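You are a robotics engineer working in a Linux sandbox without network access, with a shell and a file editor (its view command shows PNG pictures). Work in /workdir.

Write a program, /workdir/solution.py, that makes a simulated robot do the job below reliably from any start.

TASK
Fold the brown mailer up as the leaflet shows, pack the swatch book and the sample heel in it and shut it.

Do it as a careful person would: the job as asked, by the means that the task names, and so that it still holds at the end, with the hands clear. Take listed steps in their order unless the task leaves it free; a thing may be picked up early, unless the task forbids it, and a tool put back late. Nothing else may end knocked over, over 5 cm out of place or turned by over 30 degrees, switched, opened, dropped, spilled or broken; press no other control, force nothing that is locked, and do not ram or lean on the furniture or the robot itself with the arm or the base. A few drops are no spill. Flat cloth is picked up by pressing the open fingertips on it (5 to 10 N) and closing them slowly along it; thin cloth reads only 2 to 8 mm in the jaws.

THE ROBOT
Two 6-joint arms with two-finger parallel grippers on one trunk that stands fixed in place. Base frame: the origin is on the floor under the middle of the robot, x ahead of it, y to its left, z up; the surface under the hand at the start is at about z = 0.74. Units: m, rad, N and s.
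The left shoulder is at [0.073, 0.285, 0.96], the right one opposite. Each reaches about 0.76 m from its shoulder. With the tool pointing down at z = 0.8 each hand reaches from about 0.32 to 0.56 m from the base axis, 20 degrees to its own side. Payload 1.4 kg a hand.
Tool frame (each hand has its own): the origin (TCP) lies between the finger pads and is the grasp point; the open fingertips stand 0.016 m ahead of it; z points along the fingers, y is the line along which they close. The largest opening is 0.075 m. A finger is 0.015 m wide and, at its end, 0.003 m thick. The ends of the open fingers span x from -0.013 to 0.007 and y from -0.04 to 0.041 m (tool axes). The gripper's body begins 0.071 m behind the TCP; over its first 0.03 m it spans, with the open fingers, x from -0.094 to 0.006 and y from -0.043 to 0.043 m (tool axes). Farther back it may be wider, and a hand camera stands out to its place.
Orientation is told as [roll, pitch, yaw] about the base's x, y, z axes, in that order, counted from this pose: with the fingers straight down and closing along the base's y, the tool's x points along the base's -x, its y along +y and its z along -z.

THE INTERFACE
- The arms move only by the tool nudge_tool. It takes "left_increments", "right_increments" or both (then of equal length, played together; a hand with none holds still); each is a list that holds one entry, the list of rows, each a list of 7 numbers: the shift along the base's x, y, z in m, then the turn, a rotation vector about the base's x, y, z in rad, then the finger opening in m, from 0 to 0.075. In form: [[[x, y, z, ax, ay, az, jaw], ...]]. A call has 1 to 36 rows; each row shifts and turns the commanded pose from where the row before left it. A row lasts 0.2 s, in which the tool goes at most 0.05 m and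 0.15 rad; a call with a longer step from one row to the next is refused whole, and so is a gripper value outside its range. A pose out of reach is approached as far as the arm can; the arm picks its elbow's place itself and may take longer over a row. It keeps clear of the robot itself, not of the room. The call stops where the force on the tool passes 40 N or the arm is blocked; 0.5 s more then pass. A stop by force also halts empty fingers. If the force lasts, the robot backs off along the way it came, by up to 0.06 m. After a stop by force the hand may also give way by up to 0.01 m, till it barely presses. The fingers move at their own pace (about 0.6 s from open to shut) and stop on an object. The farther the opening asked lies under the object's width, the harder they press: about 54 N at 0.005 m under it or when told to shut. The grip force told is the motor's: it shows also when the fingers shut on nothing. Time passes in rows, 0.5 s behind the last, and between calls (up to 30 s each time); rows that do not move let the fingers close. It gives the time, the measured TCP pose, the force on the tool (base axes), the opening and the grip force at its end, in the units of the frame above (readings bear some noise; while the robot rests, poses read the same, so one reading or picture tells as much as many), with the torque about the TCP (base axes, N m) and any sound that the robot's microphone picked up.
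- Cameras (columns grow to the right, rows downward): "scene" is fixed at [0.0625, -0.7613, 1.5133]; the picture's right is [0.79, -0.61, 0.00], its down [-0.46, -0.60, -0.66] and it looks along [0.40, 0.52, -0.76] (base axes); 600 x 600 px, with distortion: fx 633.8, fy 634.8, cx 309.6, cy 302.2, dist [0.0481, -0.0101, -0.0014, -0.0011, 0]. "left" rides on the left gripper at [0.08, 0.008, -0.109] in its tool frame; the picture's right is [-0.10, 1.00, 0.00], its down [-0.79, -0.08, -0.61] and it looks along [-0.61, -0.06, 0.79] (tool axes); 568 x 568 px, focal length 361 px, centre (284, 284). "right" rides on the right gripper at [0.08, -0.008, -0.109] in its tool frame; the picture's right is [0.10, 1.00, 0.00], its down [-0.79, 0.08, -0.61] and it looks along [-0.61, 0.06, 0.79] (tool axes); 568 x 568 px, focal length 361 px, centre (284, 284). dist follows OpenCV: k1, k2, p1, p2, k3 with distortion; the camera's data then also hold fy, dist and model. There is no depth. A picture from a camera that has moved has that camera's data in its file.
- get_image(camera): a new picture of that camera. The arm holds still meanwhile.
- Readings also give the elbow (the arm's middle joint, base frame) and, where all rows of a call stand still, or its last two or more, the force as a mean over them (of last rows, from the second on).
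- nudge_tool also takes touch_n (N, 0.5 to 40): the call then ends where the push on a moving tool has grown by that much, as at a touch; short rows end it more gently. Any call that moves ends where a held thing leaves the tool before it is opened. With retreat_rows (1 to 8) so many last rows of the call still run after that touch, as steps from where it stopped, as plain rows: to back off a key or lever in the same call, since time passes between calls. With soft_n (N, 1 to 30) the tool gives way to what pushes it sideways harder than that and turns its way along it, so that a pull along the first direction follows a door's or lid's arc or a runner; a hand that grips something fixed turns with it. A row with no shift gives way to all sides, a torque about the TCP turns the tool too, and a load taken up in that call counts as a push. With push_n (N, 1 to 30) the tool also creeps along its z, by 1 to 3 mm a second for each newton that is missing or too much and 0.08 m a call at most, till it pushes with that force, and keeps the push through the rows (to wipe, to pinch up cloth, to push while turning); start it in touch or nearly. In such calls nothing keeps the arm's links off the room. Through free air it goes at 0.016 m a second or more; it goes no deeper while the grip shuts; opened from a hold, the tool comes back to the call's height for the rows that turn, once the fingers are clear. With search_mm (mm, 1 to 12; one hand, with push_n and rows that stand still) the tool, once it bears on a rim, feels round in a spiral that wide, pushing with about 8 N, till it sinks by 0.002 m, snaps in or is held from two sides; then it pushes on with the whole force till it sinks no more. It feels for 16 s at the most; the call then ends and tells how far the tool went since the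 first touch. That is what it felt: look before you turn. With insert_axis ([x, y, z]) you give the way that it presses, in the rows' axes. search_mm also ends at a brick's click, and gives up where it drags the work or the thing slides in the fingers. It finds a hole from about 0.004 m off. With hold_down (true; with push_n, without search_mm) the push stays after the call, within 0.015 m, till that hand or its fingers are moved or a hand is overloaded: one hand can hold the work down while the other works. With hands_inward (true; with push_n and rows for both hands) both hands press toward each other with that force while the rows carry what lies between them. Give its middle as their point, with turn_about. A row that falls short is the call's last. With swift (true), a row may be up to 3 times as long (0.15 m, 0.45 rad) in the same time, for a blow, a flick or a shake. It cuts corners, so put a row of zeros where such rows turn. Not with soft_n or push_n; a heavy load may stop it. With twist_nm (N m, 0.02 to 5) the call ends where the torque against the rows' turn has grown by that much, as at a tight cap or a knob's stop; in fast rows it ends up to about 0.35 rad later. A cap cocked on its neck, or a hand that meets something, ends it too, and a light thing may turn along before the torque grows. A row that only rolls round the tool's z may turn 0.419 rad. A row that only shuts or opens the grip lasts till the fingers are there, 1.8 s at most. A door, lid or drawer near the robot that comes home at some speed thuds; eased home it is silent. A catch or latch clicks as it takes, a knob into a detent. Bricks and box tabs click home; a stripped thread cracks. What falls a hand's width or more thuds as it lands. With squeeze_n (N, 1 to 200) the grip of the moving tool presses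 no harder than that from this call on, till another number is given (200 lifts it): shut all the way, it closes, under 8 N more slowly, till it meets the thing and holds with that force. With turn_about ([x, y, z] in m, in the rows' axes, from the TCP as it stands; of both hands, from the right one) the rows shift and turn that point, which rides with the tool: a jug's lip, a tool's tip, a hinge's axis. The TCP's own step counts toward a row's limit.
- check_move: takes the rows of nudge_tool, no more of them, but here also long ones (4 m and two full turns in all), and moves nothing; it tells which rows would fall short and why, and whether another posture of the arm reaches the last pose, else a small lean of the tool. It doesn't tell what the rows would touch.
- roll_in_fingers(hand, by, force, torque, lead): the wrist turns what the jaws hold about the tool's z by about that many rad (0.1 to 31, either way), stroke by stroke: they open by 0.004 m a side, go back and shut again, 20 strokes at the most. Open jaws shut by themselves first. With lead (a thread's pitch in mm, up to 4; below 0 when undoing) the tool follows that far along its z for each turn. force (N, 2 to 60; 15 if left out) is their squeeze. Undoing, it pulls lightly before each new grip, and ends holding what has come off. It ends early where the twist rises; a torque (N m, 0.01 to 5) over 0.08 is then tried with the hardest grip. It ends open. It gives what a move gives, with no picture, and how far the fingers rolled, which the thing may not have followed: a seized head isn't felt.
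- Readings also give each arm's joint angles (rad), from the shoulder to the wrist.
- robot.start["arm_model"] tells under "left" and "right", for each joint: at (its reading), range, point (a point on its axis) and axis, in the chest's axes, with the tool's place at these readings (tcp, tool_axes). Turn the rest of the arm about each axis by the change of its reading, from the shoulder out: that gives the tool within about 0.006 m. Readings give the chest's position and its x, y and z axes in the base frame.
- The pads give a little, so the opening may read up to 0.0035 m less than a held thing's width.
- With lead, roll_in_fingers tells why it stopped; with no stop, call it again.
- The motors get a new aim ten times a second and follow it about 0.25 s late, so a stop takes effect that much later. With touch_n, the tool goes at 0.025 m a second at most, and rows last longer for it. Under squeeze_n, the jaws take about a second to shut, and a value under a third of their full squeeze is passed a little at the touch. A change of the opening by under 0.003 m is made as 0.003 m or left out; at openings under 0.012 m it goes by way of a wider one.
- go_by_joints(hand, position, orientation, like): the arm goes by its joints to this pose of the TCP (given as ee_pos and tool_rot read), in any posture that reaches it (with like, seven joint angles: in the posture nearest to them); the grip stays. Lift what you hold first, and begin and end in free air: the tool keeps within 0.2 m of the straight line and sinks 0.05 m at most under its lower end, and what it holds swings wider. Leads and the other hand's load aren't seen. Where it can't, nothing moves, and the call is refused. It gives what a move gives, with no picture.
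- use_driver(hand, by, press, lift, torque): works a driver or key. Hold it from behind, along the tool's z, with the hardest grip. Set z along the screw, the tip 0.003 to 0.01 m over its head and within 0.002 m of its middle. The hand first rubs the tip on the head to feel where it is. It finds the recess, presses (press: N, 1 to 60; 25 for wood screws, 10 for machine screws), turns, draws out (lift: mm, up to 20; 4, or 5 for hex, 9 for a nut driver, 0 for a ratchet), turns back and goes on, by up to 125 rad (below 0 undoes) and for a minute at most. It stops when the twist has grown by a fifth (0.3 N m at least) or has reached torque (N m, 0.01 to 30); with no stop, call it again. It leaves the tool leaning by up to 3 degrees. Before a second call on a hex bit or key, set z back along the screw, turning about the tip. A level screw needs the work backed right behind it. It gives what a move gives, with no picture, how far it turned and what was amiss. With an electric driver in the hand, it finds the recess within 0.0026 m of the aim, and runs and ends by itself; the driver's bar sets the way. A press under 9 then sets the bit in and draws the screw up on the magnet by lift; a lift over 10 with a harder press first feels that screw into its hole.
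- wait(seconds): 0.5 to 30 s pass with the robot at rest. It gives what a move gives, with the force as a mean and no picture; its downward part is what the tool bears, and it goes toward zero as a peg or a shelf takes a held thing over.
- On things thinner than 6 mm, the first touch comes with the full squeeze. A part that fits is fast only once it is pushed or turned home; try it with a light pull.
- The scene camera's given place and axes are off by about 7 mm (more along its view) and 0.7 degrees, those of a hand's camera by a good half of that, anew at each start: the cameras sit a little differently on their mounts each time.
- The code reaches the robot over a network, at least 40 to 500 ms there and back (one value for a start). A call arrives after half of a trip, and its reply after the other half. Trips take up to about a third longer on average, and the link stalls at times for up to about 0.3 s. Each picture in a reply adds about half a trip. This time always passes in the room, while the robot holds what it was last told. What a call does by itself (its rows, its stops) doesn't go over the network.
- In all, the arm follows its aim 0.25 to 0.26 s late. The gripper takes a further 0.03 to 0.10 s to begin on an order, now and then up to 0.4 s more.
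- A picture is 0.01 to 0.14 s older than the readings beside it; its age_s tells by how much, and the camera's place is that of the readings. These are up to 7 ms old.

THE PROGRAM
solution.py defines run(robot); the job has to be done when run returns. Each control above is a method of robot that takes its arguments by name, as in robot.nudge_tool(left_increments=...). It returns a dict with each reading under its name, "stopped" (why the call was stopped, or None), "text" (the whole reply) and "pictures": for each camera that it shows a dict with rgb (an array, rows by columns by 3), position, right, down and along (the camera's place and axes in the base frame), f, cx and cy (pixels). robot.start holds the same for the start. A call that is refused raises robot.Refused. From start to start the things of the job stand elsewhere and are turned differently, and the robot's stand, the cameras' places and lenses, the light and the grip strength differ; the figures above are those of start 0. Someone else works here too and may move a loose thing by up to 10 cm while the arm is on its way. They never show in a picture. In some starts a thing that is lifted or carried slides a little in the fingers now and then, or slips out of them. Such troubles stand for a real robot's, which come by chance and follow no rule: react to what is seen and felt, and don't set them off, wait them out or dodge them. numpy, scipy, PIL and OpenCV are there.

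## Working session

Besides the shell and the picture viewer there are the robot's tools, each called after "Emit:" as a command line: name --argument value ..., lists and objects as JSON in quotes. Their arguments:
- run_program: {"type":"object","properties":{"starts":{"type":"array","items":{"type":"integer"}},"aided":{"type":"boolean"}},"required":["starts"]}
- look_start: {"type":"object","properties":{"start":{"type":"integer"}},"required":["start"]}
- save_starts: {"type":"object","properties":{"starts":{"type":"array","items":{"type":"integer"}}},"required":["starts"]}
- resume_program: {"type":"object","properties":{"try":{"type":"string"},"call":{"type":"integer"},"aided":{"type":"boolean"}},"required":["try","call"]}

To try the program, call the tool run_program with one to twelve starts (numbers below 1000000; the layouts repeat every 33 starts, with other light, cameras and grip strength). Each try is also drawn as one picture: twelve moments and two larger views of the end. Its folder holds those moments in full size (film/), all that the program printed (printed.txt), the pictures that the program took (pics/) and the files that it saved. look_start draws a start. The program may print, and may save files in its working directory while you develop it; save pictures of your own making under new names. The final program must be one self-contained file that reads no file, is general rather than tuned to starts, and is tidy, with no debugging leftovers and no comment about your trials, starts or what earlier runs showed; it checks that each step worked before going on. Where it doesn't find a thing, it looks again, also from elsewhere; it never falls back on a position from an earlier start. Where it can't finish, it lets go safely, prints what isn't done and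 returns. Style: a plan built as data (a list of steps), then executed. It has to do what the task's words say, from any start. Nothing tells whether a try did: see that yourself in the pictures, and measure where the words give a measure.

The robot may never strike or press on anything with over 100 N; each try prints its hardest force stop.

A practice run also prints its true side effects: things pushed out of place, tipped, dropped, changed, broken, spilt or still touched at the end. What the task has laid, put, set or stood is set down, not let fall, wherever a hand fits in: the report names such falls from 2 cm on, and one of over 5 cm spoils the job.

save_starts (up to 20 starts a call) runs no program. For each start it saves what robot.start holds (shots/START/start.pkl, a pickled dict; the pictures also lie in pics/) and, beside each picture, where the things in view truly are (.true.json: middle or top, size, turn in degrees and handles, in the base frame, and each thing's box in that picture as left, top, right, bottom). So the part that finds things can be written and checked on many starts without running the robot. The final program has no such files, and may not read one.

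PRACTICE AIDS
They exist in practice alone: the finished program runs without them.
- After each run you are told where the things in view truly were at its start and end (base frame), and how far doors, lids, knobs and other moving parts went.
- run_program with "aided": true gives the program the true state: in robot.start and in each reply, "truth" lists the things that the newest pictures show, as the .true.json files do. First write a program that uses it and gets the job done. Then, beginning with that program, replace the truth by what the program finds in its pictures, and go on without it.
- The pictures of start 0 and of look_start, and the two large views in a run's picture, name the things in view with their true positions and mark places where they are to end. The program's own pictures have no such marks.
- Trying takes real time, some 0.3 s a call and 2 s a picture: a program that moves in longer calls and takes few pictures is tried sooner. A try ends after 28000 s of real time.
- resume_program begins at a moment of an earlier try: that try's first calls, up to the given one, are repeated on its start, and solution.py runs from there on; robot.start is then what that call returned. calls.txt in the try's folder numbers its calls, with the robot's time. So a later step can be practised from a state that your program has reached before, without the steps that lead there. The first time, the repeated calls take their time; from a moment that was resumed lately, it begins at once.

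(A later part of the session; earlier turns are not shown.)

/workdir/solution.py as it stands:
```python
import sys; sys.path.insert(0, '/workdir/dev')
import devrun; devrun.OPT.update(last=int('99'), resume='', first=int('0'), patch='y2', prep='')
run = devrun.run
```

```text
truly, parts that move: brown mailer left front ear turns from 90 (shut) to 0 (open) degrees: -0 at the start, -4.5 to 162.5 on the way, 89.6 at the end; brown mailer front wall turns from 90 (shut) to 0 (open) degrees: 0 at the start, 0 to 136.9 on the way, 89.2 at the end; brown mailer left outer wall turns from 90 (shut) to 0 (open) degrees: 0 at the start, 0 to 90.7 on the way, 89.6 at the end; brown mailer left wall top turns from 90 (shut) to 0 (open) degrees: 0 at the start, 0 to 97.7 on the way, 93.3 at the end; brown mailer left inner wall turns from 90 (shut) to 0 (open) degrees: 0 at the start, 0 to 110.9 on the way, 86.1 at the end; brown mailer left back ear turns from 90 (shut) to 0 (open) degrees: 0 at the start, -53.9 to 148.7 on the way, 89.6 at the end; brown mailer right inner wall turns from 90 (shut) to 0 (open) degrees: 0 at the start, 0 to 108.5 on the way, 88.3 at the end; brown mailer right front ear turns from 90 (shut) to 0 (open) degrees: -0 at the start, -4.5 to 156.5 on the way, 89.6 at the end
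  MISS 4 pry the right lid wing up
  TROUBLE something holds a hand back
  MISS 16 roll the left side wall over
  STOP stopped in row 5 (left hand): the held thing left the tool; the commanded pose is now the measured one
  STOP stopped in row 3 (right hand): the held thing left the tool; the commanded pose is now the measured one
DONE
END #635 back=91 flap=89 front=89 lbe=90 lfe=90 li=86 lo=90 lt=93 lw=89 lid=91 rbe=90 rfe=90 ri=88 ro=90 rt=91 rw=89

start 109: the program ran to its end; ended at 1222 s after 651 calls; force stops 0; side effects: none; picture: runs/121_start109/film.png
truly, at the start (base frame, m): brown mailer middle [0.451, -0.124, 0.741], turned -53.0 degrees; swatch book middle [0.407, 0.247, 0.748], turned -86.0 degrees; brown mailer inside top [0.455, -0.122, 0.743], turned -53.0 degrees; sample heel middle [0.388, -0.466, 0.748], turned -10.0 degrees; brown mailer left inner wall middle [0.33, 0.04, 0.741], turned to 0.0 degrees (shut 90.0, open 0.0); brown mailer left wall top middle [0.35, 0.012, 0.741], turned to 0.0 degrees (shut 90.0, open 0.0); brown mailer left outer wall middle [0.371, -0.016, 0.741], turned to 0.0 degrees (shut 90.0, open 0.0); brown mailer left front ear middle [0.299, -0.077, 0.741], turned to -0.0 degrees (shut 90.0, open 0.0); brown mailer front wall middle [0.375, -0.181, 0.741], turned to 0.0 degrees (shut 90.0, open 0.0); brown mailer right front ear middle [0.453, -0.284, 0.741], turned to -0.0 degrees (shut 90.0, open 0.0); brown mailer left back ear middle [0.45, 0.035, 0.741], turned to 0.0 degrees (shut 90.0, open 0.0); brown mailer right outer wall middle [0.532, -0.232, 0.741], turned to 0.0 degrees (shut 90.0, open 0.0); brown mailer right wall top middle [0.553, -0.26, 0.741], turned to 0.0 degrees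 (shut 90.0, open 0.0); brown mailer right inner wall middle [0.573, -0.288, 0.741], turned to 0.0 degrees (shut 90.0, open 0.0); brown mailer left lid wing middle [0.535, 0.082, 0.741], turned to 0.0 degrees (shut 90.0, open 0.0); brown mailer back wall middle [0.528, -0.067, 0.741], turned to -0.0 degrees (shut 90.0, open 0.0)
truly, at the end (base frame, m): brown mailer right wall top middle [0.425, -0.106, 0.804], turned to 91.5 degrees (shut 90.0, open 0.0); brown mailer left wall top middle [0.423, 0.094, 0.804], turned to 90.6 degrees (shut 90.0, open 0.0); brown mailer right outer wall middle [0.425, -0.109, 0.773], turned to 89.6 degrees (shut 90.0, open 0.0); brown mailer right lid wing middle [0.425, -0.098, 0.779], turned to 89.0 degrees (shut 90.0, open 0.0); brown mailer right inner wall middle [0.425, -0.102, 0.773], turned to 87.8 degrees (shut 90.0, open 0.0); brown mailer left outer wall middle [0.423, 0.098, 0.773], turned to 89.6 degrees (shut 90.0, open 0.0); brown mailer left lid wing middle [0.423, 0.087, 0.779], turned to 89.1 degrees (shut 90.0, open 0.0); brown mailer lid middle [0.424, -0.006, 0.802], turned to 90.9 degrees (shut 90.0, open 0.0); brown mailer front wall middle [0.36, -0.006, 0.773], turned to 89.2 degrees (shut 90.0, open 0.0); brown mailer back wall middle [0.488, -0.005, 0.773], turned to 91.2 degrees (shut 90.0, open 0.0); orange t-shirt middle [0.683, 0.393, 0.784], its own corners (two of the hem, then the upper outer ends) [[0.675, 0.487, 0.744], [0.702, 0.383, 0.742], [0.554, 0.474, 0.752], [0.742, 0.462, 0.741]], the middle of its top edge [0.651, 0.283, 0.744], 12% lying open
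truly, parts that move: brown mailer left inner wall turns from 90 (shut) to 0 (open) degrees: 0 at the start, 0 to 106.5 on the way, 88.7 at the end; brown mailer left wall top turns from 90 (shut) to 0 (open) degrees: 0 at the start, 0 to 97.8 on the way, 90.6 at the end; brown mailer left outer wall turns from 90 (shut) to 0 (open) degrees: 0 at the start, 0 to 90.5 on the way, 89.6 at the end; brown mailer left front ear turns from 90 (shut) to 0 (open) degrees: -0 at the start, -3.1 to 157.2 on the way, 89.6 at the end; brown mailer front wall turns from 90 (shut) to 0 (open) degrees: 0 at the start, 0 to 136.1 on the way, 89.2 at the end; brown mailer right front ear turns from 90 (shut) to 0 (open) degrees: -0 at the start, -3.1 to 164 on the way, 89.6 at the end; brown mailer left back ear turns from 90 (shut) to 0 (open) degrees: 0 at the start, -58.6 to 147.9 on the way, 89.6 at the end; brown mailer right outer wall turns from 90 (shut) to 0 (open) degrees: 0 at the start, 0 to 90.5 on the way, 89.6 at the end
  MISS 4 pry the right lid wing up
  TROUBLE something holds a hand back
  MISS 19 roll the right side wall over
  TROUBLE something holds a hand back
  MISS 19 roll the right side wall over
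  STOP stopped in row 5 (right hand): the held thing left the tool; the commanded pose is now the measured one
  STOP stopped in row 3 (right hand): the held thing left the tool; the commanded pose is now the measured one
DONE
END #651 back=91 flap=89 front=89 lbe=90 lfe=90 li=89 lo=90 lt=91 lw=89 lid=91 rbe=90 rfe=90 ri=88 ro=90 rt=92 rw=89

start 103: the program ran to its end; ended at 1180 s after 599 calls; force stops 0; side effects: none; picture: runs/121_start103/film.png
truly, at the start (base frame, m): brown mailer middle [0.454, -0.177, 0.741], turned -54.0 degrees; swatch book middle [0.528, 0.163, 0.748], turned 100.0 degrees; brown mailer inside top [0.457, -0.175, 0.743], turned -54.0 degrees; sample heel middle [0.469, -0.51, 0.748], turned -14.0 degrees; brown mailer right front ear middle [0.452, -0.337, 0.741], turned to -0.0 degrees (shut 90.0, open 0.0); brown mailer front wall middle [0.376, -0.233, 0.741], turned to 0.0 degrees (shut 90.0, open 0.0); brown mailer right outer wall middle [0.532, -0.287, 0.741], turned to 0.0 degrees (shut 90.0, open 0.0); brown mailer right wall top middle [0.552, -0.315, 0.741], turned to 0.0 degrees (shut 90.0, open 0.0); brown mailer left front ear middle [0.302, -0.128, 0.741], turned to -0.0 degrees (shut 90.0, open 0.0); brown mailer right inner wall middle [0.572, -0.343, 0.741], turned to 0.0 degrees (shut 90.0, open 0.0); brown mailer left outer wall middle [0.375, -0.067, 0.741], turned to 0.0 degrees (shut 90.0, open 0.0); brown mailer right back ear middle [0.605, -0.227, 0.741], turned to 0.0 degrees (shut 90.0, open 0.0); brown mailer back wall middle [0.531, -0.122, 0.741], turned to -0.0 degrees (shut 90.0, open 0.0); brown mailer left wall top middle [0.355, -0.039, 0.741], turned to 0.0 degrees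 (shut 90.0, open 0.0); brown mailer left inner wall middle [0.335, -0.011, 0.741], turned to 0.0 degrees (shut 90.0, open 0.0); brown mailer left back ear middle [0.455, -0.018, 0.741], turned to 0.0 degrees (shut 90.0, open 0.0)
truly, at the end (base frame, m): brown mailer right wall top middle [0.416, -0.107, 0.804], turned to 92.7 degrees (shut 90.0, open 0.0); brown mailer left wall top middle [0.418, 0.094, 0.804], turned to 91.5 degrees (shut 90.0, open 0.0); brown mailer right outer wall middle [0.416, -0.11, 0.773], turned to 89.6 degrees (shut 90.0, open 0.0); brown mailer right lid wing middle [0.416, -0.099, 0.779], turned to 89.0 degrees (shut 90.0, open 0.0); brown mailer right inner wall middle [0.416, -0.103, 0.773], turned to 86.6 degrees (shut 90.0, open 0.0); brown mailer left outer wall middle [0.418, 0.097, 0.773], turned to 89.6 degrees (shut 90.0, open 0.0); brown mailer left lid wing middle [0.417, 0.086, 0.779], turned to 89.1 degrees (shut 90.0, open 0.0); brown mailer left inner wall middle [0.418, 0.09, 0.773], turned to 87.8 degrees (shut 90.0, open 0.0); brown mailer lid middle [0.417, -0.006, 0.802], turned to 90.9 degrees (shut 90.0, open 0.0); brown mailer front wall middle [0.352, -0.006, 0.773], turned to 89.2 degrees (shut 90.0, open 0.0); brown mailer tuck flap middle [0.355, -0.006, 0.772], turned to 88.7 degrees (shut 90.0, open 0.0); brown mailer back wall middle [0.48, -0.007, 0.773], turned to 91.2 degrees (shut 90.0, open 0.0); orange t-shirt middle [0.733, 0.343, 0.784], its own corners (two of the hem, then the upper outer ends) [[0.725, 0.437, 0.744], [0.752, 0.333, 0.742], [0.604, 0.424, 0.752], [0.792, 0.412, 0.741]], the middle of its top edge [0.701, 0.233, 0.744], 12% lying open
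truly, parts that move: brown mailer right front ear turns from 90 (shut) to 0 (open) degrees: -0 at the start, -3 to 162.8 on the way, 89.6 at the end; brown mailer front wall turns from 90 (shut) to 0 (open) degrees: 0 at the start, 0 to 136 on the way, 89.2 at the end; brown mailer right outer wall turns from 90 (shut) to 0 (open) degrees: 0 at the start, 0 to 90.6 on the way, 89.6 at the end; brown mailer right wall top turns from 90 (shut) to 0 (open) degrees: 0 at the start, 0 to 99.7 on the way, 92.7 at the end; brown mailer left front ear turns from 90 (shut) to 0 (open) degrees: -0 at the start, -3 to 162.5 on the way, 89.6 at the end; brown mailer right inner wall turns from 90 (shut) to 0 (open) degrees: 0 at the start, 0 to 108.6 on the way, 86.6 at the end; brown mailer left outer wall turns from 90 (shut) to 0 (open) degrees: 0 at the start, 0 to 90.5 on the way, 89.6 at the end; brown mailer right back ear turns from 90 (shut) to 0 (open) degrees: 0 at the start, -68.9 to 153.7 on the way, 89.6 at the end
  MISS 4 pry the right lid wing up
  STOP None row 1 (row 1: the arm can't take that pose from this posture; short by 0.0 m and 0.087 rad)
  TROUBLE the arm can't get there
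DONE
END #599 back=91 flap=89 front=89 lbe=90 lfe=90 li=88 lo=90 lt=92 lw=89 lid=91 rbe=90 rfe=90 ri=87 ro=90 rt=93 rw=89

start 23: the program ran to its end; ended at 1179 s after 596 calls; force stops 0; side effects: none; picture: runs/121_start23/film.png
truly, at the start (base frame, m): brown mailer middle [0.294, -0.025, 0.741], turned -78.0 degrees; swatch book middle [0.347, 0.318, 0.748], turned 147.0 degrees; brown mailer inside top [0.297, -0.024, 0.743], turned -78.0 degrees; sample heel middle [0.297, -0.39, 0.748], turned -9.0 degrees; brown mailer right outer wall middle [0.321, -0.157, 0.741], turned to 0.0 degrees (shut 90.0, open 0.0); brown mailer right wall top middle [0.328, -0.191, 0.741], turned to 0.0 degrees (shut 90.0, open 0.0); brown mailer left back ear middle [0.359, 0.121, 0.741], turned to 0.0 degrees (shut 90.0, open 0.0); brown mailer left outer wall middle [0.266, 0.108, 0.741], turned to 0.0 degrees (shut 90.0, open 0.0); brown mailer right inner wall middle [0.335, -0.224, 0.741], turned to 0.0 degrees (shut 90.0, open 0.0); brown mailer right front ear middle [0.228, -0.17, 0.741], turned to -0.0 degrees (shut 90.0, open 0.0); brown mailer left wall top middle [0.259, 0.142, 0.741], turned to 0.0 degrees (shut 90.0, open 0.0); brown mailer right back ear middle [0.412, -0.131, 0.741], turned to 0.0 degrees (shut 90.0, open 0.0); brown mailer back wall middle [0.387, -0.005, 0.741], turned to -0.0 degrees (shut 90.0, open 0.0); brown mailer left inner wall middle [0.252, 0.175, 0.741], turned to 0.0 degrees (shut 90.0, open 0.0); brown mailer left lid wing middle [0.457, 0.128, 0.741], turned to 0.0 degrees (shut 90.0, open 0.0); brown mailer left front ear middle [0.175, 0.082, 0.741], turned to -0.0 degrees (shut 90.0, open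 0.0)
truly, at the end (base frame, m): brown mailer right wall top middle [0.424, -0.101, 0.804], turned to 90.8 degrees (shut 90.0, open 0.0); brown mailer left wall top middle [0.425, 0.099, 0.805], turned to 89.9 degrees (shut 90.0, open 0.0); brown mailer right outer wall middle [0.424, -0.104, 0.773], turned to 89.6 degrees (shut 90.0, open 0.0); brown mailer right lid wing middle [0.424, -0.093, 0.779], turned to 89.1 degrees (shut 90.0, open 0.0); brown mailer left outer wall middle [0.425, 0.103, 0.773], turned to 89.6 degrees (shut 90.0, open 0.0); brown mailer left lid wing middle [0.425, 0.091, 0.779], turned to 89.1 degrees (shut 90.0, open 0.0); brown mailer lid middle [0.425, -0.001, 0.802], turned to 90.9 degrees (shut 90.0, open 0.0); brown mailer front wall middle [0.36, -0.001, 0.773], turned to 89.2 degrees (shut 90.0, open 0.0); brown mailer back wall middle [0.488, -0.001, 0.773], turned to 91.2 degrees (shut 90.0, open 0.0); orange t-shirt middle [0.583, 0.443, 0.784], its own corners (two of the hem, then the upper outer ends) [[0.575, 0.537, 0.744], [0.602, 0.433, 0.742], [0.454, 0.524, 0.752], [0.642, 0.512, 0.741]], the middle of its top edge [0.551, 0.333, 0.744], 12% lying open; red cloth middle [0.532, -0.527, 0.762], its own corners [[0.52, -0.541, 0.741], [0.622, -0.518, 0.741], [0.434, -0.544, 0.759], [0.426, -0.546, 0.742]], 19% lying open; mailer leaflet middle [0.78, -0.082, 0.873], turned -78.0 degrees
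truly, parts that move: brown mailer right outer wall turns from 90 (shut) to 0 (open) degrees: 0 at the start, 0 to 90.6 on the way, 89.6 at the end; brown mailer right wall top turns from 90 (shut) to 0 (open) degrees: 0 at the start, 0 to 98.4 on the way, 90.8 at the end; brown mailer left back ear turns from 90 (shut) to 0 (open) degrees: 0 at the start, -55.6 to 141 on the way, 89.6 at the end; brown mailer left outer wall turns from 90 (shut) to 0 (open) degrees: 0 at the start, 0 to 90.8 on the way, 89.6 at the end; brown mailer right inner wall turns from 90 (shut) to 0 (open) degrees: 0 at the start, 0 to 109 on the way, 88.6 at the end; brown mailer right front ear turns from 90 (shut) to 0 (open) degrees: -0 at the start, -2.9 to 158.7 on the way, 89.6 at the end; brown mailer left wall top turns from 90 (shut) to 0 (open) degrees: 0 at the start, 0 to 98.2 on the way, 89.9 at the end; brown mailer right back ear turns from 90 (shut) to 0 (open) degrees: 0 at the start, -55.6 to 146.3 on the way, 89.6 at the end
  STOP None ; short by 0.067 m and 0.384 rad; no clear posture reaches the last pose from here; it does with the tool turned by [0.105, 0.506, 0.0] rad about the base axe
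  STOP None row 1 (row 1: joint 6 at its end (1 is at the shoulder); short by 0.221 m and 2.251 rad; another posture of the arm reaches the last pose)
  STOP None hort by 0.023 m and 0.14 rad; no clear posture reaches the last pose from here; it does with the tool turned by [-0.122, 0.227, -0.052] rad about the base axe
  STOP None row 1 (row 1: joint 6 at its end (1 is at the shoulder); short by 0.232 m and 2.269 rad; another posture of the arm reaches the last pose)
DONE
END #596 back=91 flap=89 front=89 lbe=90 lfe=90 li=89 lo=90 lt=90 lw=89 lid=91 rbe=90 rfe=90 ri=89 ro=90 rt=91 rw=89

start 7: the program ran to its end; ended at 1182 s after 598 calls; force stops 0; side effects: none; picture: runs/121_start7/film.png
truly, at the start (base frame, m): brown mailer middle [0.437, -0.184, 0.741], turned -98.0 degrees; swatch book middle [0.385, 0.15, 0.748], turned 1.0 degrees; brown mailer inside top [0.441, -0.185, 0.743], turned -98.0 degrees; sample heel middle [0.412, -0.53, 0.748], turned -20.0 degrees; brown mailer left front ear middle [0.361, -0.044, 0.741], turned to -0.0 degrees (shut 90.0, open 0.0); brown mailer front wall middle [0.342, -0.171, 0.741], turned to 0.0 degrees (shut 90.0, open 0.0); brown mailer left outer wall middle [0.455, -0.051, 0.741], turned to 0.0 degrees (shut 90.0, open 0.0); brown mailer left wall top middle [0.46, -0.016, 0.741], turned to 0.0 degrees (shut 90.0, open 0.0); brown mailer left inner wall middle [0.464, 0.018, 0.741], turned to 0.0 degrees (shut 90.0, open 0.0); brown mailer right front ear middle [0.326, -0.299, 0.741], turned to -0.0 degrees (shut 90.0, open 0.0); brown mailer left back ear middle [0.547, -0.07, 0.741], turned to 0.0 degrees (shut 90.0, open 0.0); brown mailer right inner wall middle [0.409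, -0.387, 0.741], turned to 0.0 degrees (shut 90.0, open 0.0); brown mailer back wall middle [0.531, -0.197, 0.741], turned to -0.0 degrees (shut 90.0, open 0.0); brown mailer right outer wall middle [0.418, -0.318, 0.741], turned to 0.0 degrees (shut 90.0, open 0.0); brown mailer right wall top middle [0.413, -0.353, 0.741], turned to 0.0 degrees (shut 90.0, open 0.0); brown mailer right back ear middle [0.512, -0.325, 0.741], turned to 0.0 degrees (shut 90.0, open 0.0)
truly, at the end (base frame, m): brown mailer right wall top middle [0.408, -0.1, 0.804], turned to 91.0 degrees (shut 90.0, open 0.0); brown mailer left wall top middle [0.414, 0.1, 0.804], turned to 91.1 degrees (shut 90.0, open 0.0); brown mailer right outer wall middle [0.408, -0.103, 0.773], turned to 89.6 degrees (shut 90.0, open 0.0); brown mailer right lid wing middle [0.408, -0.092, 0.779], turned to 89.1 degrees (shut 90.0, open 0.0); brown mailer right inner wall middle [0.408, -0.096, 0.773], turned to 88.3 degrees (shut 90.0, open 0.0); brown mailer left outer wall middle [0.414, 0.104, 0.773], turned to 89.6 degrees (shut 90.0, open 0.0); brown mailer left lid wing middle [0.414, 0.093, 0.779], turned to 89.1 degrees (shut 90.0, open 0.0); brown mailer lid middle [0.411, 0.0, 0.802], turned to 90.9 degrees (shut 90.0, open 0.0); brown mailer front wall middle [0.347, 0.002, 0.773], turned to 89.2 degrees (shut 90.0, open 0.0); brown mailer back wall middle [0.474, -0.002, 0.773], turned to 91.2 degrees (shut 90.0, open 0.0); orange t-shirt middle [0.683, 0.293, 0.784], its own corners (two of the hem, then the upper outer ends) [[0.675, 0.387, 0.744], [0.702, 0.283, 0.742], [0.554, 0.374, 0.752], [0.742, 0.362, 0.741]], the middle of its top edge [0.651, 0.183, 0.744], 12% lying open
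truly, parts that move: brown mailer left front ear turns from 90 (shut) to 0 (open) degrees: -0 at the start, -4.7 to 156.3 on the way, 89.5 at the end; brown mailer front wall turns from 90 (shut) to 0 (open) degrees: 0 at the start, 0 to 137 on the way, 89.2 at the end; brown mailer left outer wall turns from 90 (shut) to 0 (open) degrees: 0 at the start, 0 to 90.7 on the way, 89.6 at the end; brown mailer left wall top turns from 90 (shut) to 0 (open) degrees: 0 at the start, 0 to 94.5 on the way, 91.1 at the end; brown mailer left inner wall turns from 90 (shut) to 0 (open) degrees: 0 at the start, 0 to 106.9 on the way, 88.3 at the end; brown mailer right front ear turns from 90 (shut) to 0 (open) degrees: -0 at the start, -4.7 to 156.5 on the way, 89.6 at the end; brown mailer left back ear turns from 90 (shut) to 0 (open) degrees: 0 at the start, -27.4 to 151.2 on the way, 89.6 at the end; brown mailer right inner wall turns from 90 (shut) to 0 (open) degrees: 0 at the start, 0 to 109.3 on the way, 88.3 at the end
DONE
END #598 back=91 flap=89 front=89 lbe=90 lfe=90 li=88 lo=90 lt=91 lw=89 lid=91 rbe=90 rfe=90 ri=88 ro=90 rt=91 rw=89

start 149: the program ran to its end; ended at 1195 s after 630 calls; force stops 0; side effects: none; picture: runs/121_start149/film.png
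truly, at the start (base frame, m): brown mailer middle [0.339, -0.062, 0.741], turned -79.0 degrees; swatch book middle [0.428, 0.222, 0.748], turned -55.0 degrees; brown mailer inside top [0.343, -0.061, 0.743], turned -79.0 degrees; sample heel middle [0.391, -0.459, 0.748], turned -23.0 degrees; brown mailer left outer wall middle [0.313, 0.071, 0.741], turned to 0.0 degrees (shut 90.0, open 0.0); brown mailer left front ear middle [0.222, 0.046, 0.741], turned to -0.0 degrees (shut 90.0, open 0.0); brown mailer left wall top middle [0.306, 0.105, 0.741], turned to 0.0 degrees (shut 90.0, open 0.0); brown mailer left inner wall middle [0.3, 0.138, 0.741], turned to 0.0 degrees (shut 90.0, open 0.0); brown mailer left back ear middle [0.407, 0.082, 0.741], turned to 0.0 degrees (shut 90.0, open 0.0); brown mailer front wall middle [0.246, -0.08, 0.741], turned to 0.0 degrees (shut 90.0, open 0.0); brown mailer right front ear middle [0.271, -0.206, 0.741], turned to -0.0 degrees (shut 90.0, open 0.0); brown mailer right wall top middle [0.372, -0.229, 0.741], turned to 0.0 degrees (shut 90.0, open 0.0); brown mailer right inner wall middle [0.378, -0.262, 0.741], turned to 0.0 degrees (shut 90.0, open 0.0); brown mailer right outer wall middle [0.365, -0.194, 0.741], turned to 0.0 degrees (shut 90.0, open 0.0); brown mailer back wall middle [0.433, -0.043, 0.741], turned to -0.0 degrees (shut 90.0, open 0.0); brown mailer right back ear middle [0.456, -0.17, 0.741], turned to 0.0 degrees (shut 90.0, open 0.0)
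truly, at the end (base frame, m): brown mailer right wall top middle [0.428, -0.107, 0.804], turned to 90.8 degrees (shut 90.0, open 0.0); brown mailer left wall top middle [0.427, 0.094, 0.804], turned to 91.2 degrees (shut 90.0, open 0.0); brown mailer right outer wall middle [0.429, -0.11, 0.773], turned to 89.6 degrees (shut 90.0, open 0.0); brown mailer right lid wing middle [0.428, -0.099, 0.779], turned to 89.1 degrees (shut 90.0, open 0.0); brown mailer right inner wall middle [0.428, -0.103, 0.773], turned to 88.6 degrees (shut 90.0, open 0.0); brown mailer left outer wall middle [0.427, 0.097, 0.773], turned to 89.6 degrees (shut 90.0, open 0.0); brown mailer left lid wing middle [0.427, 0.086, 0.779], turned to 89.1 degrees (shut 90.0, open 0.0); brown mailer left inner wall middle [0.427, 0.09, 0.773], turned to 88.1 degrees (shut 90.0, open 0.0); brown mailer lid middle [0.428, -0.007, 0.802], turned to 90.9 degrees (shut 90.0, open 0.0); brown mailer front wall middle [0.363, -0.007, 0.773], turned to 89.2 degrees (shut 90.0, open 0.0); brown mailer back wall middle [0.491, -0.006, 0.773], turned to 91.2 degrees (shut 90.0, open 0.0); orange t-shirt middle [0.633, 0.393, 0.784], its own corners (two of the hem, then the upper outer ends) [[0.625, 0.487, 0.744], [0.652, 0.383, 0.742], [0.504, 0.474, 0.752], [0.692, 0.462, 0.741]], the middle of its top edge [0.601, 0.283, 0.744], 12% lying open
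truly, parts that move: brown mailer left outer wall turns from 90 (shut) to 0 (open) degrees: 0 at the start, 0 to 90.7 on the way, 89.6 at the end; brown mailer left front ear turns from 90 (shut) to 0 (open) degrees: -0 at the start, -3.5 to 155.5 on the way, 89.6 at the end; brown mailer left wall top turns from 90 (shut) to 0 (open) degrees: 0 at the start, 0 to 98.6 on the way, 91.2 at the end; brown mailer left inner wall turns from 90 (shut) to 0 (open) degrees: 0 at the start, 0 to 107 on the way, 88.1 at the end; brown mailer left back ear turns from 90 (shut) to 0 (open) degrees: 0 at the start, -68.6 to 149.2 on the way, 89.6 at the end; brown mailer front wall turns from 90 (shut) to 0 (open) degrees: 0 at the start, 0 to 136.3 on the way, 89.2 at the end; brown mailer right front ear turns from 90 (shut) to 0 (open) degrees: -0 at the start, -3.5 to 161.4 on the way, 89.6 at the end; brown mailer right wall top turns from 90 (shut) to 0 (open) degrees: 0 at the start, 0 to 98.4 on the way, 90.8 at the end
  MISS 4 pry the right lid wing up
  TROUBLE the sample heel isn't in the fingers
  MISS 20 pack the sample heel
  STOP stopped in row 3 (right hand): the held thing left the tool; the commanded pose is now the measured one
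DONE
END #630 back=91 flap=89 front=89 lbe=90 lfe=90 li=88 lo=90 lt=91 lw=89 lid=91 rbe=90 rfe=90 ri=89 ro=90 rt=91 rw=89

start 143: the program ran to its end; ended at 1120 s after 584 calls; force stops 1, the hardest at 49 N; side effects: none; picture: runs/121_start143/film.png
truly, at the start (base frame, m): brown mailer middle [0.355, -0.085, 0.741], turned -84.0 degrees; swatch book middle [0.464, 0.266, 0.748], turned -115.0 degrees; brown mailer inside top [0.359, -0.085, 0.743], turned -84.0 degrees; sample heel middle [0.395, -0.447, 0.748], turned -8.0 degrees; brown mailer right wall top middle [0.374, -0.254, 0.741], turned to 0.0 degrees (shut 90.0, open 0.0); brown mailer right inner wall middle [0.378, -0.288, 0.741], turned to 0.0 degrees (shut 90.0, open 0.0); brown mailer right front ear middle [0.276, -0.223, 0.741], turned to 0.0 degrees (shut 90.0, open 0.0); brown mailer right outer wall middle [0.37, -0.219, 0.741], turned to 0.0 degrees (shut 90.0, open 0.0); brown mailer right back ear middle [0.463, -0.203, 0.741], turned to 0.0 degrees (shut 90.0, open 0.0); brown mailer front wall middle [0.261, -0.095, 0.741], turned to 0.0 degrees (shut 90.0, open 0.0); brown mailer back wall middle [0.45, -0.075, 0.741], turned to -0.0 degrees (shut 90.0, open 0.0); brown mailer right lid wing middle [0.558, -0.179, 0.741], turned to 0.0 degrees (shut 90.0, open 0.0); orange t-shirt middle [0.683, 0.393, 0.784], its own corners (two of the hem, then the upper outer ends) [[0.675, 0.487, 0.744], [0.702, 0.383, 0.742], [0.554, 0.474, 0.752], [0.742, 0.462, 0.741]], the middle of its top edge [0.651, 0.283, 0.744], 12% lying open; brown mailer lid middle [0.544, -0.064, 0.741], turned to -0.0 degrees (shut 90.0, open 0.0); brown mailer left front ear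 middle [0.248, 0.033, 0.741], turned to -0.0 degrees (shut 90.0, open 0.0); brown mailer left outer wall middle [0.341, 0.049, 0.741], turned to 0.0 degrees (shut 90.0, open 0.0)
truly, at the end (base frame, m): brown mailer right wall top middle [0.418, -0.106, 0.804], turned to 94.0 degrees (shut 90.0, open 0.0); brown mailer left wall top middle [0.415, 0.095, 0.804], turned to 90.8 degrees (shut 90.0, open 0.0); brown mailer right outer wall middle [0.418, -0.109, 0.773], turned to 89.6 degrees (shut 90.0, open 0.0); brown mailer right lid wing middle [0.418, -0.098, 0.779], turned to 89.0 degrees (shut 90.0, open 0.0); brown mailer right inner wall middle [0.418, -0.102, 0.773], turned to 85.3 degrees (shut 90.0, open 0.0); brown mailer left outer wall middle [0.415, 0.098, 0.773], turned to 89.6 degrees (shut 90.0, open 0.0); brown mailer left lid wing middle [0.415, 0.087, 0.779], turned to 89.1 degrees (shut 90.0, open 0.0); brown mailer left inner wall middle [0.415, 0.091, 0.773], turned to 88.6 degrees (shut 90.0, open 0.0); brown mailer lid middle [0.417, -0.005, 0.802], turned to 90.9 degrees (shut 90.0, open 0.0); brown mailer front wall middle [0.352, -0.006, 0.773], turned to 89.2 degrees (shut 90.0, open 0.0); brown mailer back wall middle [0.48, -0.004, 0.773], turned to 91.2 degrees (shut 90.0, open 0.0); orange t-shirt middle [0.683, 0.393, 0.784], its own corners (two of the hem, then the upper outer ends) [[0.675, 0.487, 0.744], [0.702, 0.383, 0.742], [0.554, 0.474, 0.752], [0.742, 0.462, 0.741]], the middle of its top edge [0.651, 0.283, 0.744], 12% lying open
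truly, parts that move: brown mailer right wall top turns from 90 (shut) to 0 (open) degrees: 0 at the start, 0 to 98.8 on the way, 94 at the end; brown mailer right inner wall turns from 90 (shut) to 0 (open) degrees: 0 at the start, 0 to 110.1 on the way, 85.3 at the end; brown mailer right front ear turns from 90 (shut) to 0 (open) degrees: 0 at the start, -4.6 to 159.6 on the way, 89.6 at the end; brown mailer right outer wall turns from 90 (shut) to 0 (open) degrees: 0 at the start, 0 to 90.6 on the way, 89.6 at the end; brown mailer right back ear turns from 90 (shut) to 0 (open) degrees: 0 at the start, -68.1 to 152.4 on the way, 89.6 at the end; brown mailer front wall turns from 90 (shut) to 0 (open) degrees: 0 at the start, 0 to 137 on the way, 89.2 at the end; brown mailer back wall turns from 90 (shut) to 0 (open) degrees: -0 at the start, -0.3 to 159.1 on the way, 91.2 at the end; brown mailer right lid wing turns from 90 (shut) to 0 (open) degrees: 0 at the start, -35.4 to 147.2 on the way, 89 at the end
  STOP stopped in row 4 (right hand): the held thing left the tool; the commanded pose is now the measured one
  STOP stopped in row 2 (right hand): the force on the tool passed its limit at 49 N (the readings are from after the stop); the commanded pose is now the measured one
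  STOP stopped in row 3 (right hand): the held thing left the tool; the commanded pose is now the measured one
DONE
END #584 back=91 flap=89 front=89 lbe=90 lfe=90 li=89 lo=90 lt=91 lw=89 lid=91 rbe=90 rfe=90 ri=85 ro=90 rt=94 rw=89

start 151: the program ran to its end; ended at 1345 s after 614 calls; force stops 0; side effects: none; picture: runs/121_start151/film.png
truly, at the start (base frame, m): brown mailer middle [0.401, -0.176, 0.741], turned -75.0 degrees; swatch book middle [0.409, 0.17, 0.748], turned 119.0 degrees; brown mailer inside top [0.404, -0.175, 0.743], turned -75.0 degrees; sample heel middle [0.443, -0.542, 0.748], turned 12.0 degrees; brown mailer left front ear middle [0.276, -0.076, 0.741], turned to -0.0 degrees (shut 90.0, open 0.0); brown mailer left inner wall middle [0.348, 0.021, 0.741], turned to 0.0 degrees (shut 90.0, open 0.0); brown mailer left wall top middle [0.357, -0.012, 0.741], turned to 0.0 degrees (shut 90.0, open 0.0); brown mailer left outer wall middle [0.366, -0.045, 0.741], turned to 0.0 degrees (shut 90.0, open 0.0); brown mailer left back ear middle [0.458, -0.027, 0.741], turned to 0.0 degrees (shut 90.0, open 0.0); brown mailer front wall middle [0.309, -0.2, 0.741], turned to 0.0 degrees (shut 90.0, open 0.0); brown mailer back wall middle [0.493, -0.151, 0.741], turned to -0.0 degrees (shut 90.0, open 0.0); brown mailer left lid wing middle [0.555, -0.015, 0.741], turned to 0.0 degrees (shut 90.0, open 0.0); brown mailer right front ear middle [0.343, -0.324, 0.741], turned to -0.0 degrees (shut 90.0, open 0.0); brown mailer right inner wall middle [0.454, -0.373, 0.741], turned to 0.0 degrees (shut 90.0, open 0.0); brown mailer lid middle [0.584, -0.127, 0.741], turned to 0.0 degrees (shut 90.0, open 0.0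); brown mailer right wall top middle [0.445, -0.34, 0.741], turned to 0.0 degrees (shut 90.0, open 0.0)
truly, at the end (base frame, m): brown mailer right wall top middle [0.428, -0.104, 0.804], turned to 91.4 degrees (shut 90.0, open 0.0); brown mailer left wall top middle [0.428, 0.097, 0.804], turned to 92.2 degrees (shut 90.0, open 0.0); brown mailer right outer wall middle [0.428, -0.107, 0.773], turned to 89.6 degrees (shut 90.0, open 0.0); brown mailer right lid wing middle [0.428, -0.096, 0.779], turned to 89.0 degrees (shut 90.0, open 0.0); brown mailer right inner wall middle [0.428, -0.1, 0.773], turned to 88.0 degrees (shut 90.0, open 0.0); brown mailer left outer wall middle [0.428, 0.1, 0.773], turned to 89.6 degrees (shut 90.0, open 0.0); brown mailer left lid wing middle [0.428, 0.089, 0.779], turned to 89.0 degrees (shut 90.0, open 0.0); brown mailer left inner wall middle [0.428, 0.093, 0.773], turned to 87.2 degrees (shut 90.0, open 0.0); brown mailer lid middle [0.428, -0.004, 0.802], turned to 90.9 degrees (shut 90.0, open 0.0); brown mailer front wall middle [0.364, -0.003, 0.773], turned to 89.2 degrees (shut 90.0, open 0.0); brown mailer tuck flap middle [0.367, -0.003, 0.772], turned to 88.7 degrees (shut 90.0, open 0.0); brown mailer back wall middle [0.491, -0.004, 0.773], turned to 91.2 degrees (shut 90.0, open 0.0); orange t-shirt middle [0.683, 0.293, 0.783], its own corners (two of the hem, then the upper outer ends) [[0.675, 0.387, 0.744], [0.702, 0.283, 0.742], [0.553, 0.373, 0.752], [0.742, 0.362, 0.741]], the middle of its top edge [0.651, 0.183, 0.744], 12% lying open
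truly, parts that move: brown mailer left front ear turns from 90 (shut) to 0 (open) degrees: -0 at the start, -3.2 to 159.8 on the way, 89.6 at the end; brown mailer left inner wall turns from 90 (shut) to 0 (open) degrees: 0 at the start, 0 to 108 on the way, 87.2 at the end; brown mailer left wall top turns from 90 (shut) to 0 (open) degrees: 0 at the start, 0 to 98 on the way, 92.2 at the end; brown mailer left outer wall turns from 90 (shut) to 0 (open) degrees: 0 at the start, 0 to 90.6 on the way, 89.6 at the end; brown mailer left back ear turns from 90 (shut) to 0 (open) degrees: 0 at the start, -51.3 to 147.3 on the way, 89.6 at the end; brown mailer front wall turns from 90 (shut) to 0 (open) degrees: 0 at the start, 0 to 136.1 on the way, 89.2 at the end; brown mailer back wall turns from 90 (shut) to 0 (open) degrees: -0 at the start, -0.6 to 154.1 on the way, 91.2 at the end; brown mailer left lid wing turns from 90 (shut) to 0 (open) degrees: 0 at the start, 0 to 148.2 on the way, 89 at the end
  MISS 4 pry the right lid wing up
  TROUBLE the sample heel isn't in the fingers
  MISS 20 pack the sample heel
DONE
END #614 back=91 flap=89 front=89 lbe=90 lfe=90 li=87 lo=90 lt=92 lw=89 lid=91 rbe=90 rfe=90 ri=88 ro=90 rt=91 rw=89
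```

```bash
cd /workdir; mkdir -p src_121; cp src/*.py src_121/; cp solution_112.py solution.py; for f in runs/121*/log.txt; do grep "^ROLL" $f | sed -E 's/@[-0-9]+,[-0-9]+;/@/g; s/ (8[5-9]|9[01])\// /g' | awk -v n=${f:14:3} '{s=n; for(i=6;i<=NF&&i<=15;i++) s=s" "$i; print s, NF}'; done
```

```text
103 15/27@110,63 17/27@108,64 34/34@104,60 47/34@103,56 29/25@104,64 28/25@105,64 28/24@106,65 36/28@101,61 43/33@100,58 97/26@101,46 25
103 6/20@111,65 10/20@108,65 45/24@102,60 93/22@100,51 99/26@102,49 99/42@102,46 99/44@96,44 98/50@86,14 74/97@95,17 71/108@100,17 19
106 4
106 6/30@109,66 12/36@106,64 27/42@102,60 32/45@103,57 19/28@105,64 19/28@106,64 19/28@106,65 27/34@102,61 33/44@101,58 82/38@101,46 25
106 9/16@111,63 11/16@108,63 16/16@107,61 15/16@109,58 10/16@111,61 10/16@111,62 10/16@111,62 12/16@109,60 18/16@107,59 43/16@106,56 31
109 10/25@110,66 14/27@107,64 22/32@104,62 39/33@103,57 92/31@106,49 94/39@105,50 95/38@99,51 97/51@86,15 72/98@98,17 73/106@100,17 19
109 4
109 4
109 9/30@107,66 14/35@103,66 27/41@99,62 34/42@101,58 92/36@104,48 98/47@103,44 98/44@97,44 99/48@85,14 70/104@100,16 71/109@102,17 19
143 7/24@109,64 11/24@107,64 19/33@105,61 26/34@104,59 14/23@107,64 13/22@108,64 13/22@108,65 19/27@104,62 37/35@100,57 93/29@101,45 25
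143 9/19@111,64 14/19@108,63 21/22@106,62 47/22@104,58 29/18@107,62 26/17@107,63 25/17@108,64 41/20@103,60 75/24@98,52 98/23@99,46 25
149 8/21@110,63 13/22@107,62 20/27@105,60 27/27@105,58 17/21@108,62 16/21@108,63 15/20@108,64 24/24@104,61 40/30@101,57 96/25@99,45 25
149 8/21@109,65 13/22@106,65 48/27@100,60 95/23@101,51 98/29@102,49 98/46@102,47 98/45@96,46 97/50@84,15 72/100@95,18 69/110@97,18 19
151 10/24@108,64 14/26@106,63 30/32@102,59 43/33@101,56 93/31@105,48 98/40@104,47 97/40@98,48 97/51@86,14 75/95@97,15 72/108@100,15 19
151 10/23@108,65 13/24@105,64 26/31@101,61 44/32@100,56 98/28@104,48 98/38@104,48 98/38@97,49 98/51@86,14 77/92@97,16 71/109@100,17 19
21/ 10/23@109,65 17/27@105,63 44/30@100,58 52/30@102,55 98/26@105,47 99/40@103,45 98/42@97,44 97/49@86,13 73/98@98,15 70/109@100,16 19
21/ 5/19@112,61 9/18@110,58 14/18@109,57 2/18@113,16 2/18@114,50 4/18@112,57 8/19@107,65 20/31@102,62 64/31@96,54 98/24@96,46 25
23/ 6/23@110,63 11/24@107,62 24/30@103,59 41/31@102,56 89/31@103,50 97/41@103,48 98/39@97,49 97/50@84,14 74/96@95,16 68/111@98,17 19
23/ 6/19@111,60 11/18@108,59 15/18@106,57 13/18@109,53 7/18@111,59 7/18@110,62 7/18@109,63 15/25@105,60 36/28@101,56 97/25@98,43 25
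31/ 9/25@111,61 13/25@108,62 24/31@106,59 29/31@107,57 15/23@109,63 15/23@109,63 15/23@108,63 24/28@105,61 43/34@101,55 90/30@100,45 25
31/ 7/18@111,63 11/17@109,62 17/17@107,61 16/17@109,58 8/17@112,61 8/17@111,61 9/17@111,61 14/17@109,60 19/17@108,58 56/17@106,55 31
7/l 9/21@110,65 17/26@106,64 42/28@101,58 51/29@102,55 74/29@104,53 74/34@103,57 75/52@97,55 94/54@86,14 79/89@96,15 73/106@102,16 19
7/l 8/16@112,63 11/15@110,62 16/15@108,60 4/14@114,18 4/14@115,49 7/14@110,66 11/17@108,67 15/20@106,65 53/24@99,59 98/22@98,48 25
```

```bash
cd /workdir; for s in 149 151; do echo $s; awk '/^== 20/{c++} c==1' runs/121_start$s/log.txt | grep -v "release\|let_go" | head -22 | cut -c1-130; done; grep -B4 "can't get there" runs/121_start103/log.txt | cut -c1-150
```

```text
149
== 20 pack the sample heel (#408, 813 s)
 #418 pick_up:8 r[-86,456,65 e1,0,3 g75.1] 
 #419 SIGHT4 heel n1 last 398,-460,-23 -> 394,-461,-24 true 391,-459,-23
 #420 straddle:4 r[-83,459,36 e-1,-2,-1 g75.1] heel=331,-420,749,-56,0
 #421 straddle:4 r[-80,462,9 e2,1,2 g75.1] 
 #422 pick_up:13 r[-82,463,8 e0,1,1 g47.0] 
 #423 pick_up:14 r[-84,462,20 e-2,0,-2 g15.2] 
  TROUBLE the sample heel isn't in the fingers
 #431 LOOK46 d3,3,0  
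 #431 SIGHT5 heel n0 last 394,-461,-24 -> False true 330,-419,-56
 #446 SIGHT6 heel n7 last 394,-461,-24 -> 334,-423,-56 true 330,-419,-56
  MISS 20 pack the sample heel
151
== 20 pack the sample heel (#394, 908 s)
 #404 pick_up:8 r[-66,549,62 e1,2,0 g74.9] 
 #405 SIGHT4 heel n1 last 429,-544,11 -> 425,-548,14 true 443,-542,12
 #406 straddle:4 r[-62,551,36 e-1,2,-1 g74.9] heel=392,-501,748,11,0
 #407 straddle:4 r[-57,553,11 e4,3,4 g74.9] 
 #408 pick_up:13 r[-56,553,9 e5,4,2 g46.9] 
 #409 pick_up:14 r[-63,551,16 e-2,1,-6 g11.2] 
  TROUBLE the sample heel isn't in the fingers
 #417 LOOK45 d-9,-4,0  
 #417 SIGHT5 heel n0 last 425,-548,14 -> False true 392,-501,11
 #432 SIGHT6 heel n7 last 425,-548,14 -> 379,-504,9 true 392,-501,11
  MISS 20 pack the sample heel
 #150 break_crease:15 r[46,120,245 e9,-4,3 g2.1] front=59 ro=2 lo=2 back=5 rw=30 @380,4,-27 TILT60
 #151 break_crease:16 r[188,122,89 e6,0,-5 g2.1 r0,-3,-2] front=11 lid=6 rw=35 @407,-10,-27 TILT11
  STOP None row 1 (row 1: the arm can't take that pose from this posture; short by 0.0 m and 0.087 rad)
 #152 break_crease:17 r[188,121,89 e5,-1,-5 g30.0 r0,-4,-3] front=13 back=-1 lid=0 rw=31 TILT13
  TROUBLE the arm can't get there
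```

```bash
cd /workdir; for s in 106 109; do grep -B7 "holds a hand back" runs/121_start$s/log.txt | grep -v "^ROLL" | cut -c1-150; done; echo; grep -A3 "^== 19" runs/121_start109/log.txt | tail -3 | cut -c1-150; grep -h "roll_side_wall:3[12] " runs/121*/log.txt | sed -E 's/^ #[0-9]+ roll_side_wall:/ /' | paste - - | cut -c1-170 | head -24
```

```text
 #317 LOOK36 d5,-6,-1 lfe=89(96) li=22(23) 
== 16 roll the left side wall over (#317, 726 s)
 #319 LOOK37 d4,-6,-1 lfe=89(96) 
 #321 roll_side_wall:31 l[-12,212,17 e3,1,2 g0.0] lo=4 lt=4 li=30
 #322 roll_side_wall:32 l[-21,95,98 e0,-3,7 g39.9] lo=90 lbe=92
 #323 roll_side_wall:34 l[-18,97,91 e-3,-13,29 g28.8 r-4,-3,-4] lt=13 li=38
  TROUBLE something holds a hand back
 #384 LOOK43 d-3,4,-1 rfe=87(97) rbe=95(90) ri=22(21) 
== 19 roll the right side wall over (#384, 746 s)
 #386 LOOK44 d-3,4,-1 rfe=87(97) rbe=95(90) 
 #388 roll_side_wall:31 r[-15,215,17 e0,4,3 g0.0] rt=4 ri=30
 #389 roll_side_wall:32 r[-22,92,99 e-2,-6,7 g39.5] ro=90 rt=7 ri=26
 #390 roll_side_wall:34 r[-22,93,92 e-7,-17,30 g29.4 r-4,-2,-5] rt=14 ri=39
  TROUBLE something holds a hand back
--
 #409 take:7 l[-65,51,26 e2,1,4 g2.2] 
 #410 take:8 l[-68,54,22 e-1,4,1 g2.2] @472,0,1
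 #412 LOOK47 d-3,5,0 rfe=87(97) rbe=95(90) 
 #414 roll_side_wall:31 r[-15,208,16 e0,-3,2 g0.0] 
 #415 roll_side_wall:32 r[-24,94,97 e-3,-4,6 g40.3] ro=90 rt=7 ri=25
 #416 roll_side_wall:34 r[-23,95,92 e-8,-15,29 g29.4 r-4,-2,-5] rt=16 ri=37 rbe=93
  TROUBLE something holds a hand back

 #432 LOOK49 d-2,4,0 rfe=87(97) rbe=95(90) ri=28(22) 
 #433 take:3 l[-65,53,27 e-1,-1,5 g55.2] 
 #434 take:4 l[-65,53,26 e-1,-1,4 g2.2] 
 31 l[-17,211,15 e-2,0,1 g0.0] lo=4 lt=5 li=28	 32 l[-25,96,98 e-5,-3,6 g39.6] lo=90 lt=7 li=24 lbe=90
 31 r[-13,219,10 e2,7,-4 g0.0] rt=4 ri=22	 32 r[-22,97,92 e-2,-1,1 g39.9] ro=90 rt=6 ri=18
 31 l[-12,212,17 e3,1,2 g0.0] lo=4 lt=4 li=30	 32 l[-21,95,98 e0,-3,7 g39.9] lo=90 lbe=92
 31 l[-13,210,15 e2,-1,1 g0.0] 	 32 l[-19,97,97 e1,-2,5 g40.5] lo=91 lt=5 li=27 lbe=92
 31 r[-15,215,13 e0,4,-1 g0.0] ri=19 rt=9	 32 r[-21,95,97 e-1,-3,5 g40.5] ri=16 ro=90
 31 l[-16,216,15 e-1,5,0 g0.0] Fr-2,-1,23=22 li=23 lt=7 lo=2	 32 l[-23,97,98 e-2,-1,6 g39.8] lo=88 lbe=89
 31 r[-15,215,17 e0,4,3 g0.0] rt=4 ri=30	 32 r[-22,92,99 e-2,-6,7 g39.5] ro=90 rt=7 ri=26
 31 r[-15,208,16 e0,-3,2 g0.0] 	 32 r[-24,94,97 e-3,-4,6 g40.3] ro=90 rt=7 ri=25
 31 r[-15,207,17 e0,-4,2 g0.0] 	 32 r[-23,95,97 e-3,-4,5 g39.8] ro=90 rt=8 ri=24
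 31 l[-14,216,16 e1,5,2 g0.0] li=25 lt=7	 32 l[-20,97,100 e0,-1,9 g39.5] lo=86 lt=9 lbe=89
 31 r[-12,215,12 e3,4,-3 g0.0] Fl0,0,22=22 rt=7 ri=19 ro=3	 32 r[-20,97,94 e0,-2,2 g39.8] ri=17 ro=90
 31 l[-14,217,13 e1,6,-1 g0.0] lt=6 li=24	 32 l[-22,95,96 e-2,-4,5 g39.6] lo=90 li=21 lbe=90
 31 r[-17,216,13 e-2,5,-1 g0.0] rt=7 ri=23	 32 r[-22,94,96 e-2,-5,5 g39.6] ri=20 ro=90 rbe=90
 31 l[-15,214,14 e0,3,-1 g0.0] li=23 lt=7 lo=3	 32 l[-24,95,96 e-4,-3,4 g39.9] lo=90 lbe=90
 31 r[-12,214,12 e3,3,-2 g0.0] ri=21 rt=7 ro=2	 32 r[-21,95,94 e-1,-3,3 g40.3] ro=90
 31 l[-13,212,14 e2,1,-1 g0.0] li=22 lt=8 lo=4	 32 l[-21,94,97 e-1,-4,6 g40.3] lbe=90 lo=90
 31 r[-14,211,12 e1,0,-3 g0.0] ro=2 rt=6 ri=23	 32 r[-21,93,96 e-1,-5,5 g40.3] rbe=90 ro=90 ri=20
 31 l[-15,215,14 e0,4,0 g0.0] lt=6 li=26	 32 l[-22,95,97 e-2,-3,5 g40.2] lbe=89 lo=88
 31 r[-13,215,13 e2,4,-1 g0.0] ro=2 rt=6 ri=22	 32 r[-21,94,94 e-1,-4,3 g40.2] ro=90 ri=19 rbe=90
 31 l[-17,212,15 e-2,0,1 g0.0] lo=3 li=26 lt=6	 32 l[-24,93,99 e-4,-5,8 g39.6] lo=90 lbe=90
 31 r[-15,216,13 e0,5,-1 g0.0] rt=7 ri=21	 32 r[-22,95,96 e-2,-4,5 g40.3] ro=90 ri=18 rbe=90
 31 l[-11,213,13 e4,2,-2 g0.0] lo=4 lt=8 li=21	 32 l[-19,97,94 e2,-2,2 g40.2] lo=90 li=18
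 31 r[-16,216,14 e-1,5,0 g0.0] ri=18 rt=7	 32 r[-23,97,96 e-3,-2,4 g39.6] ro=89
```

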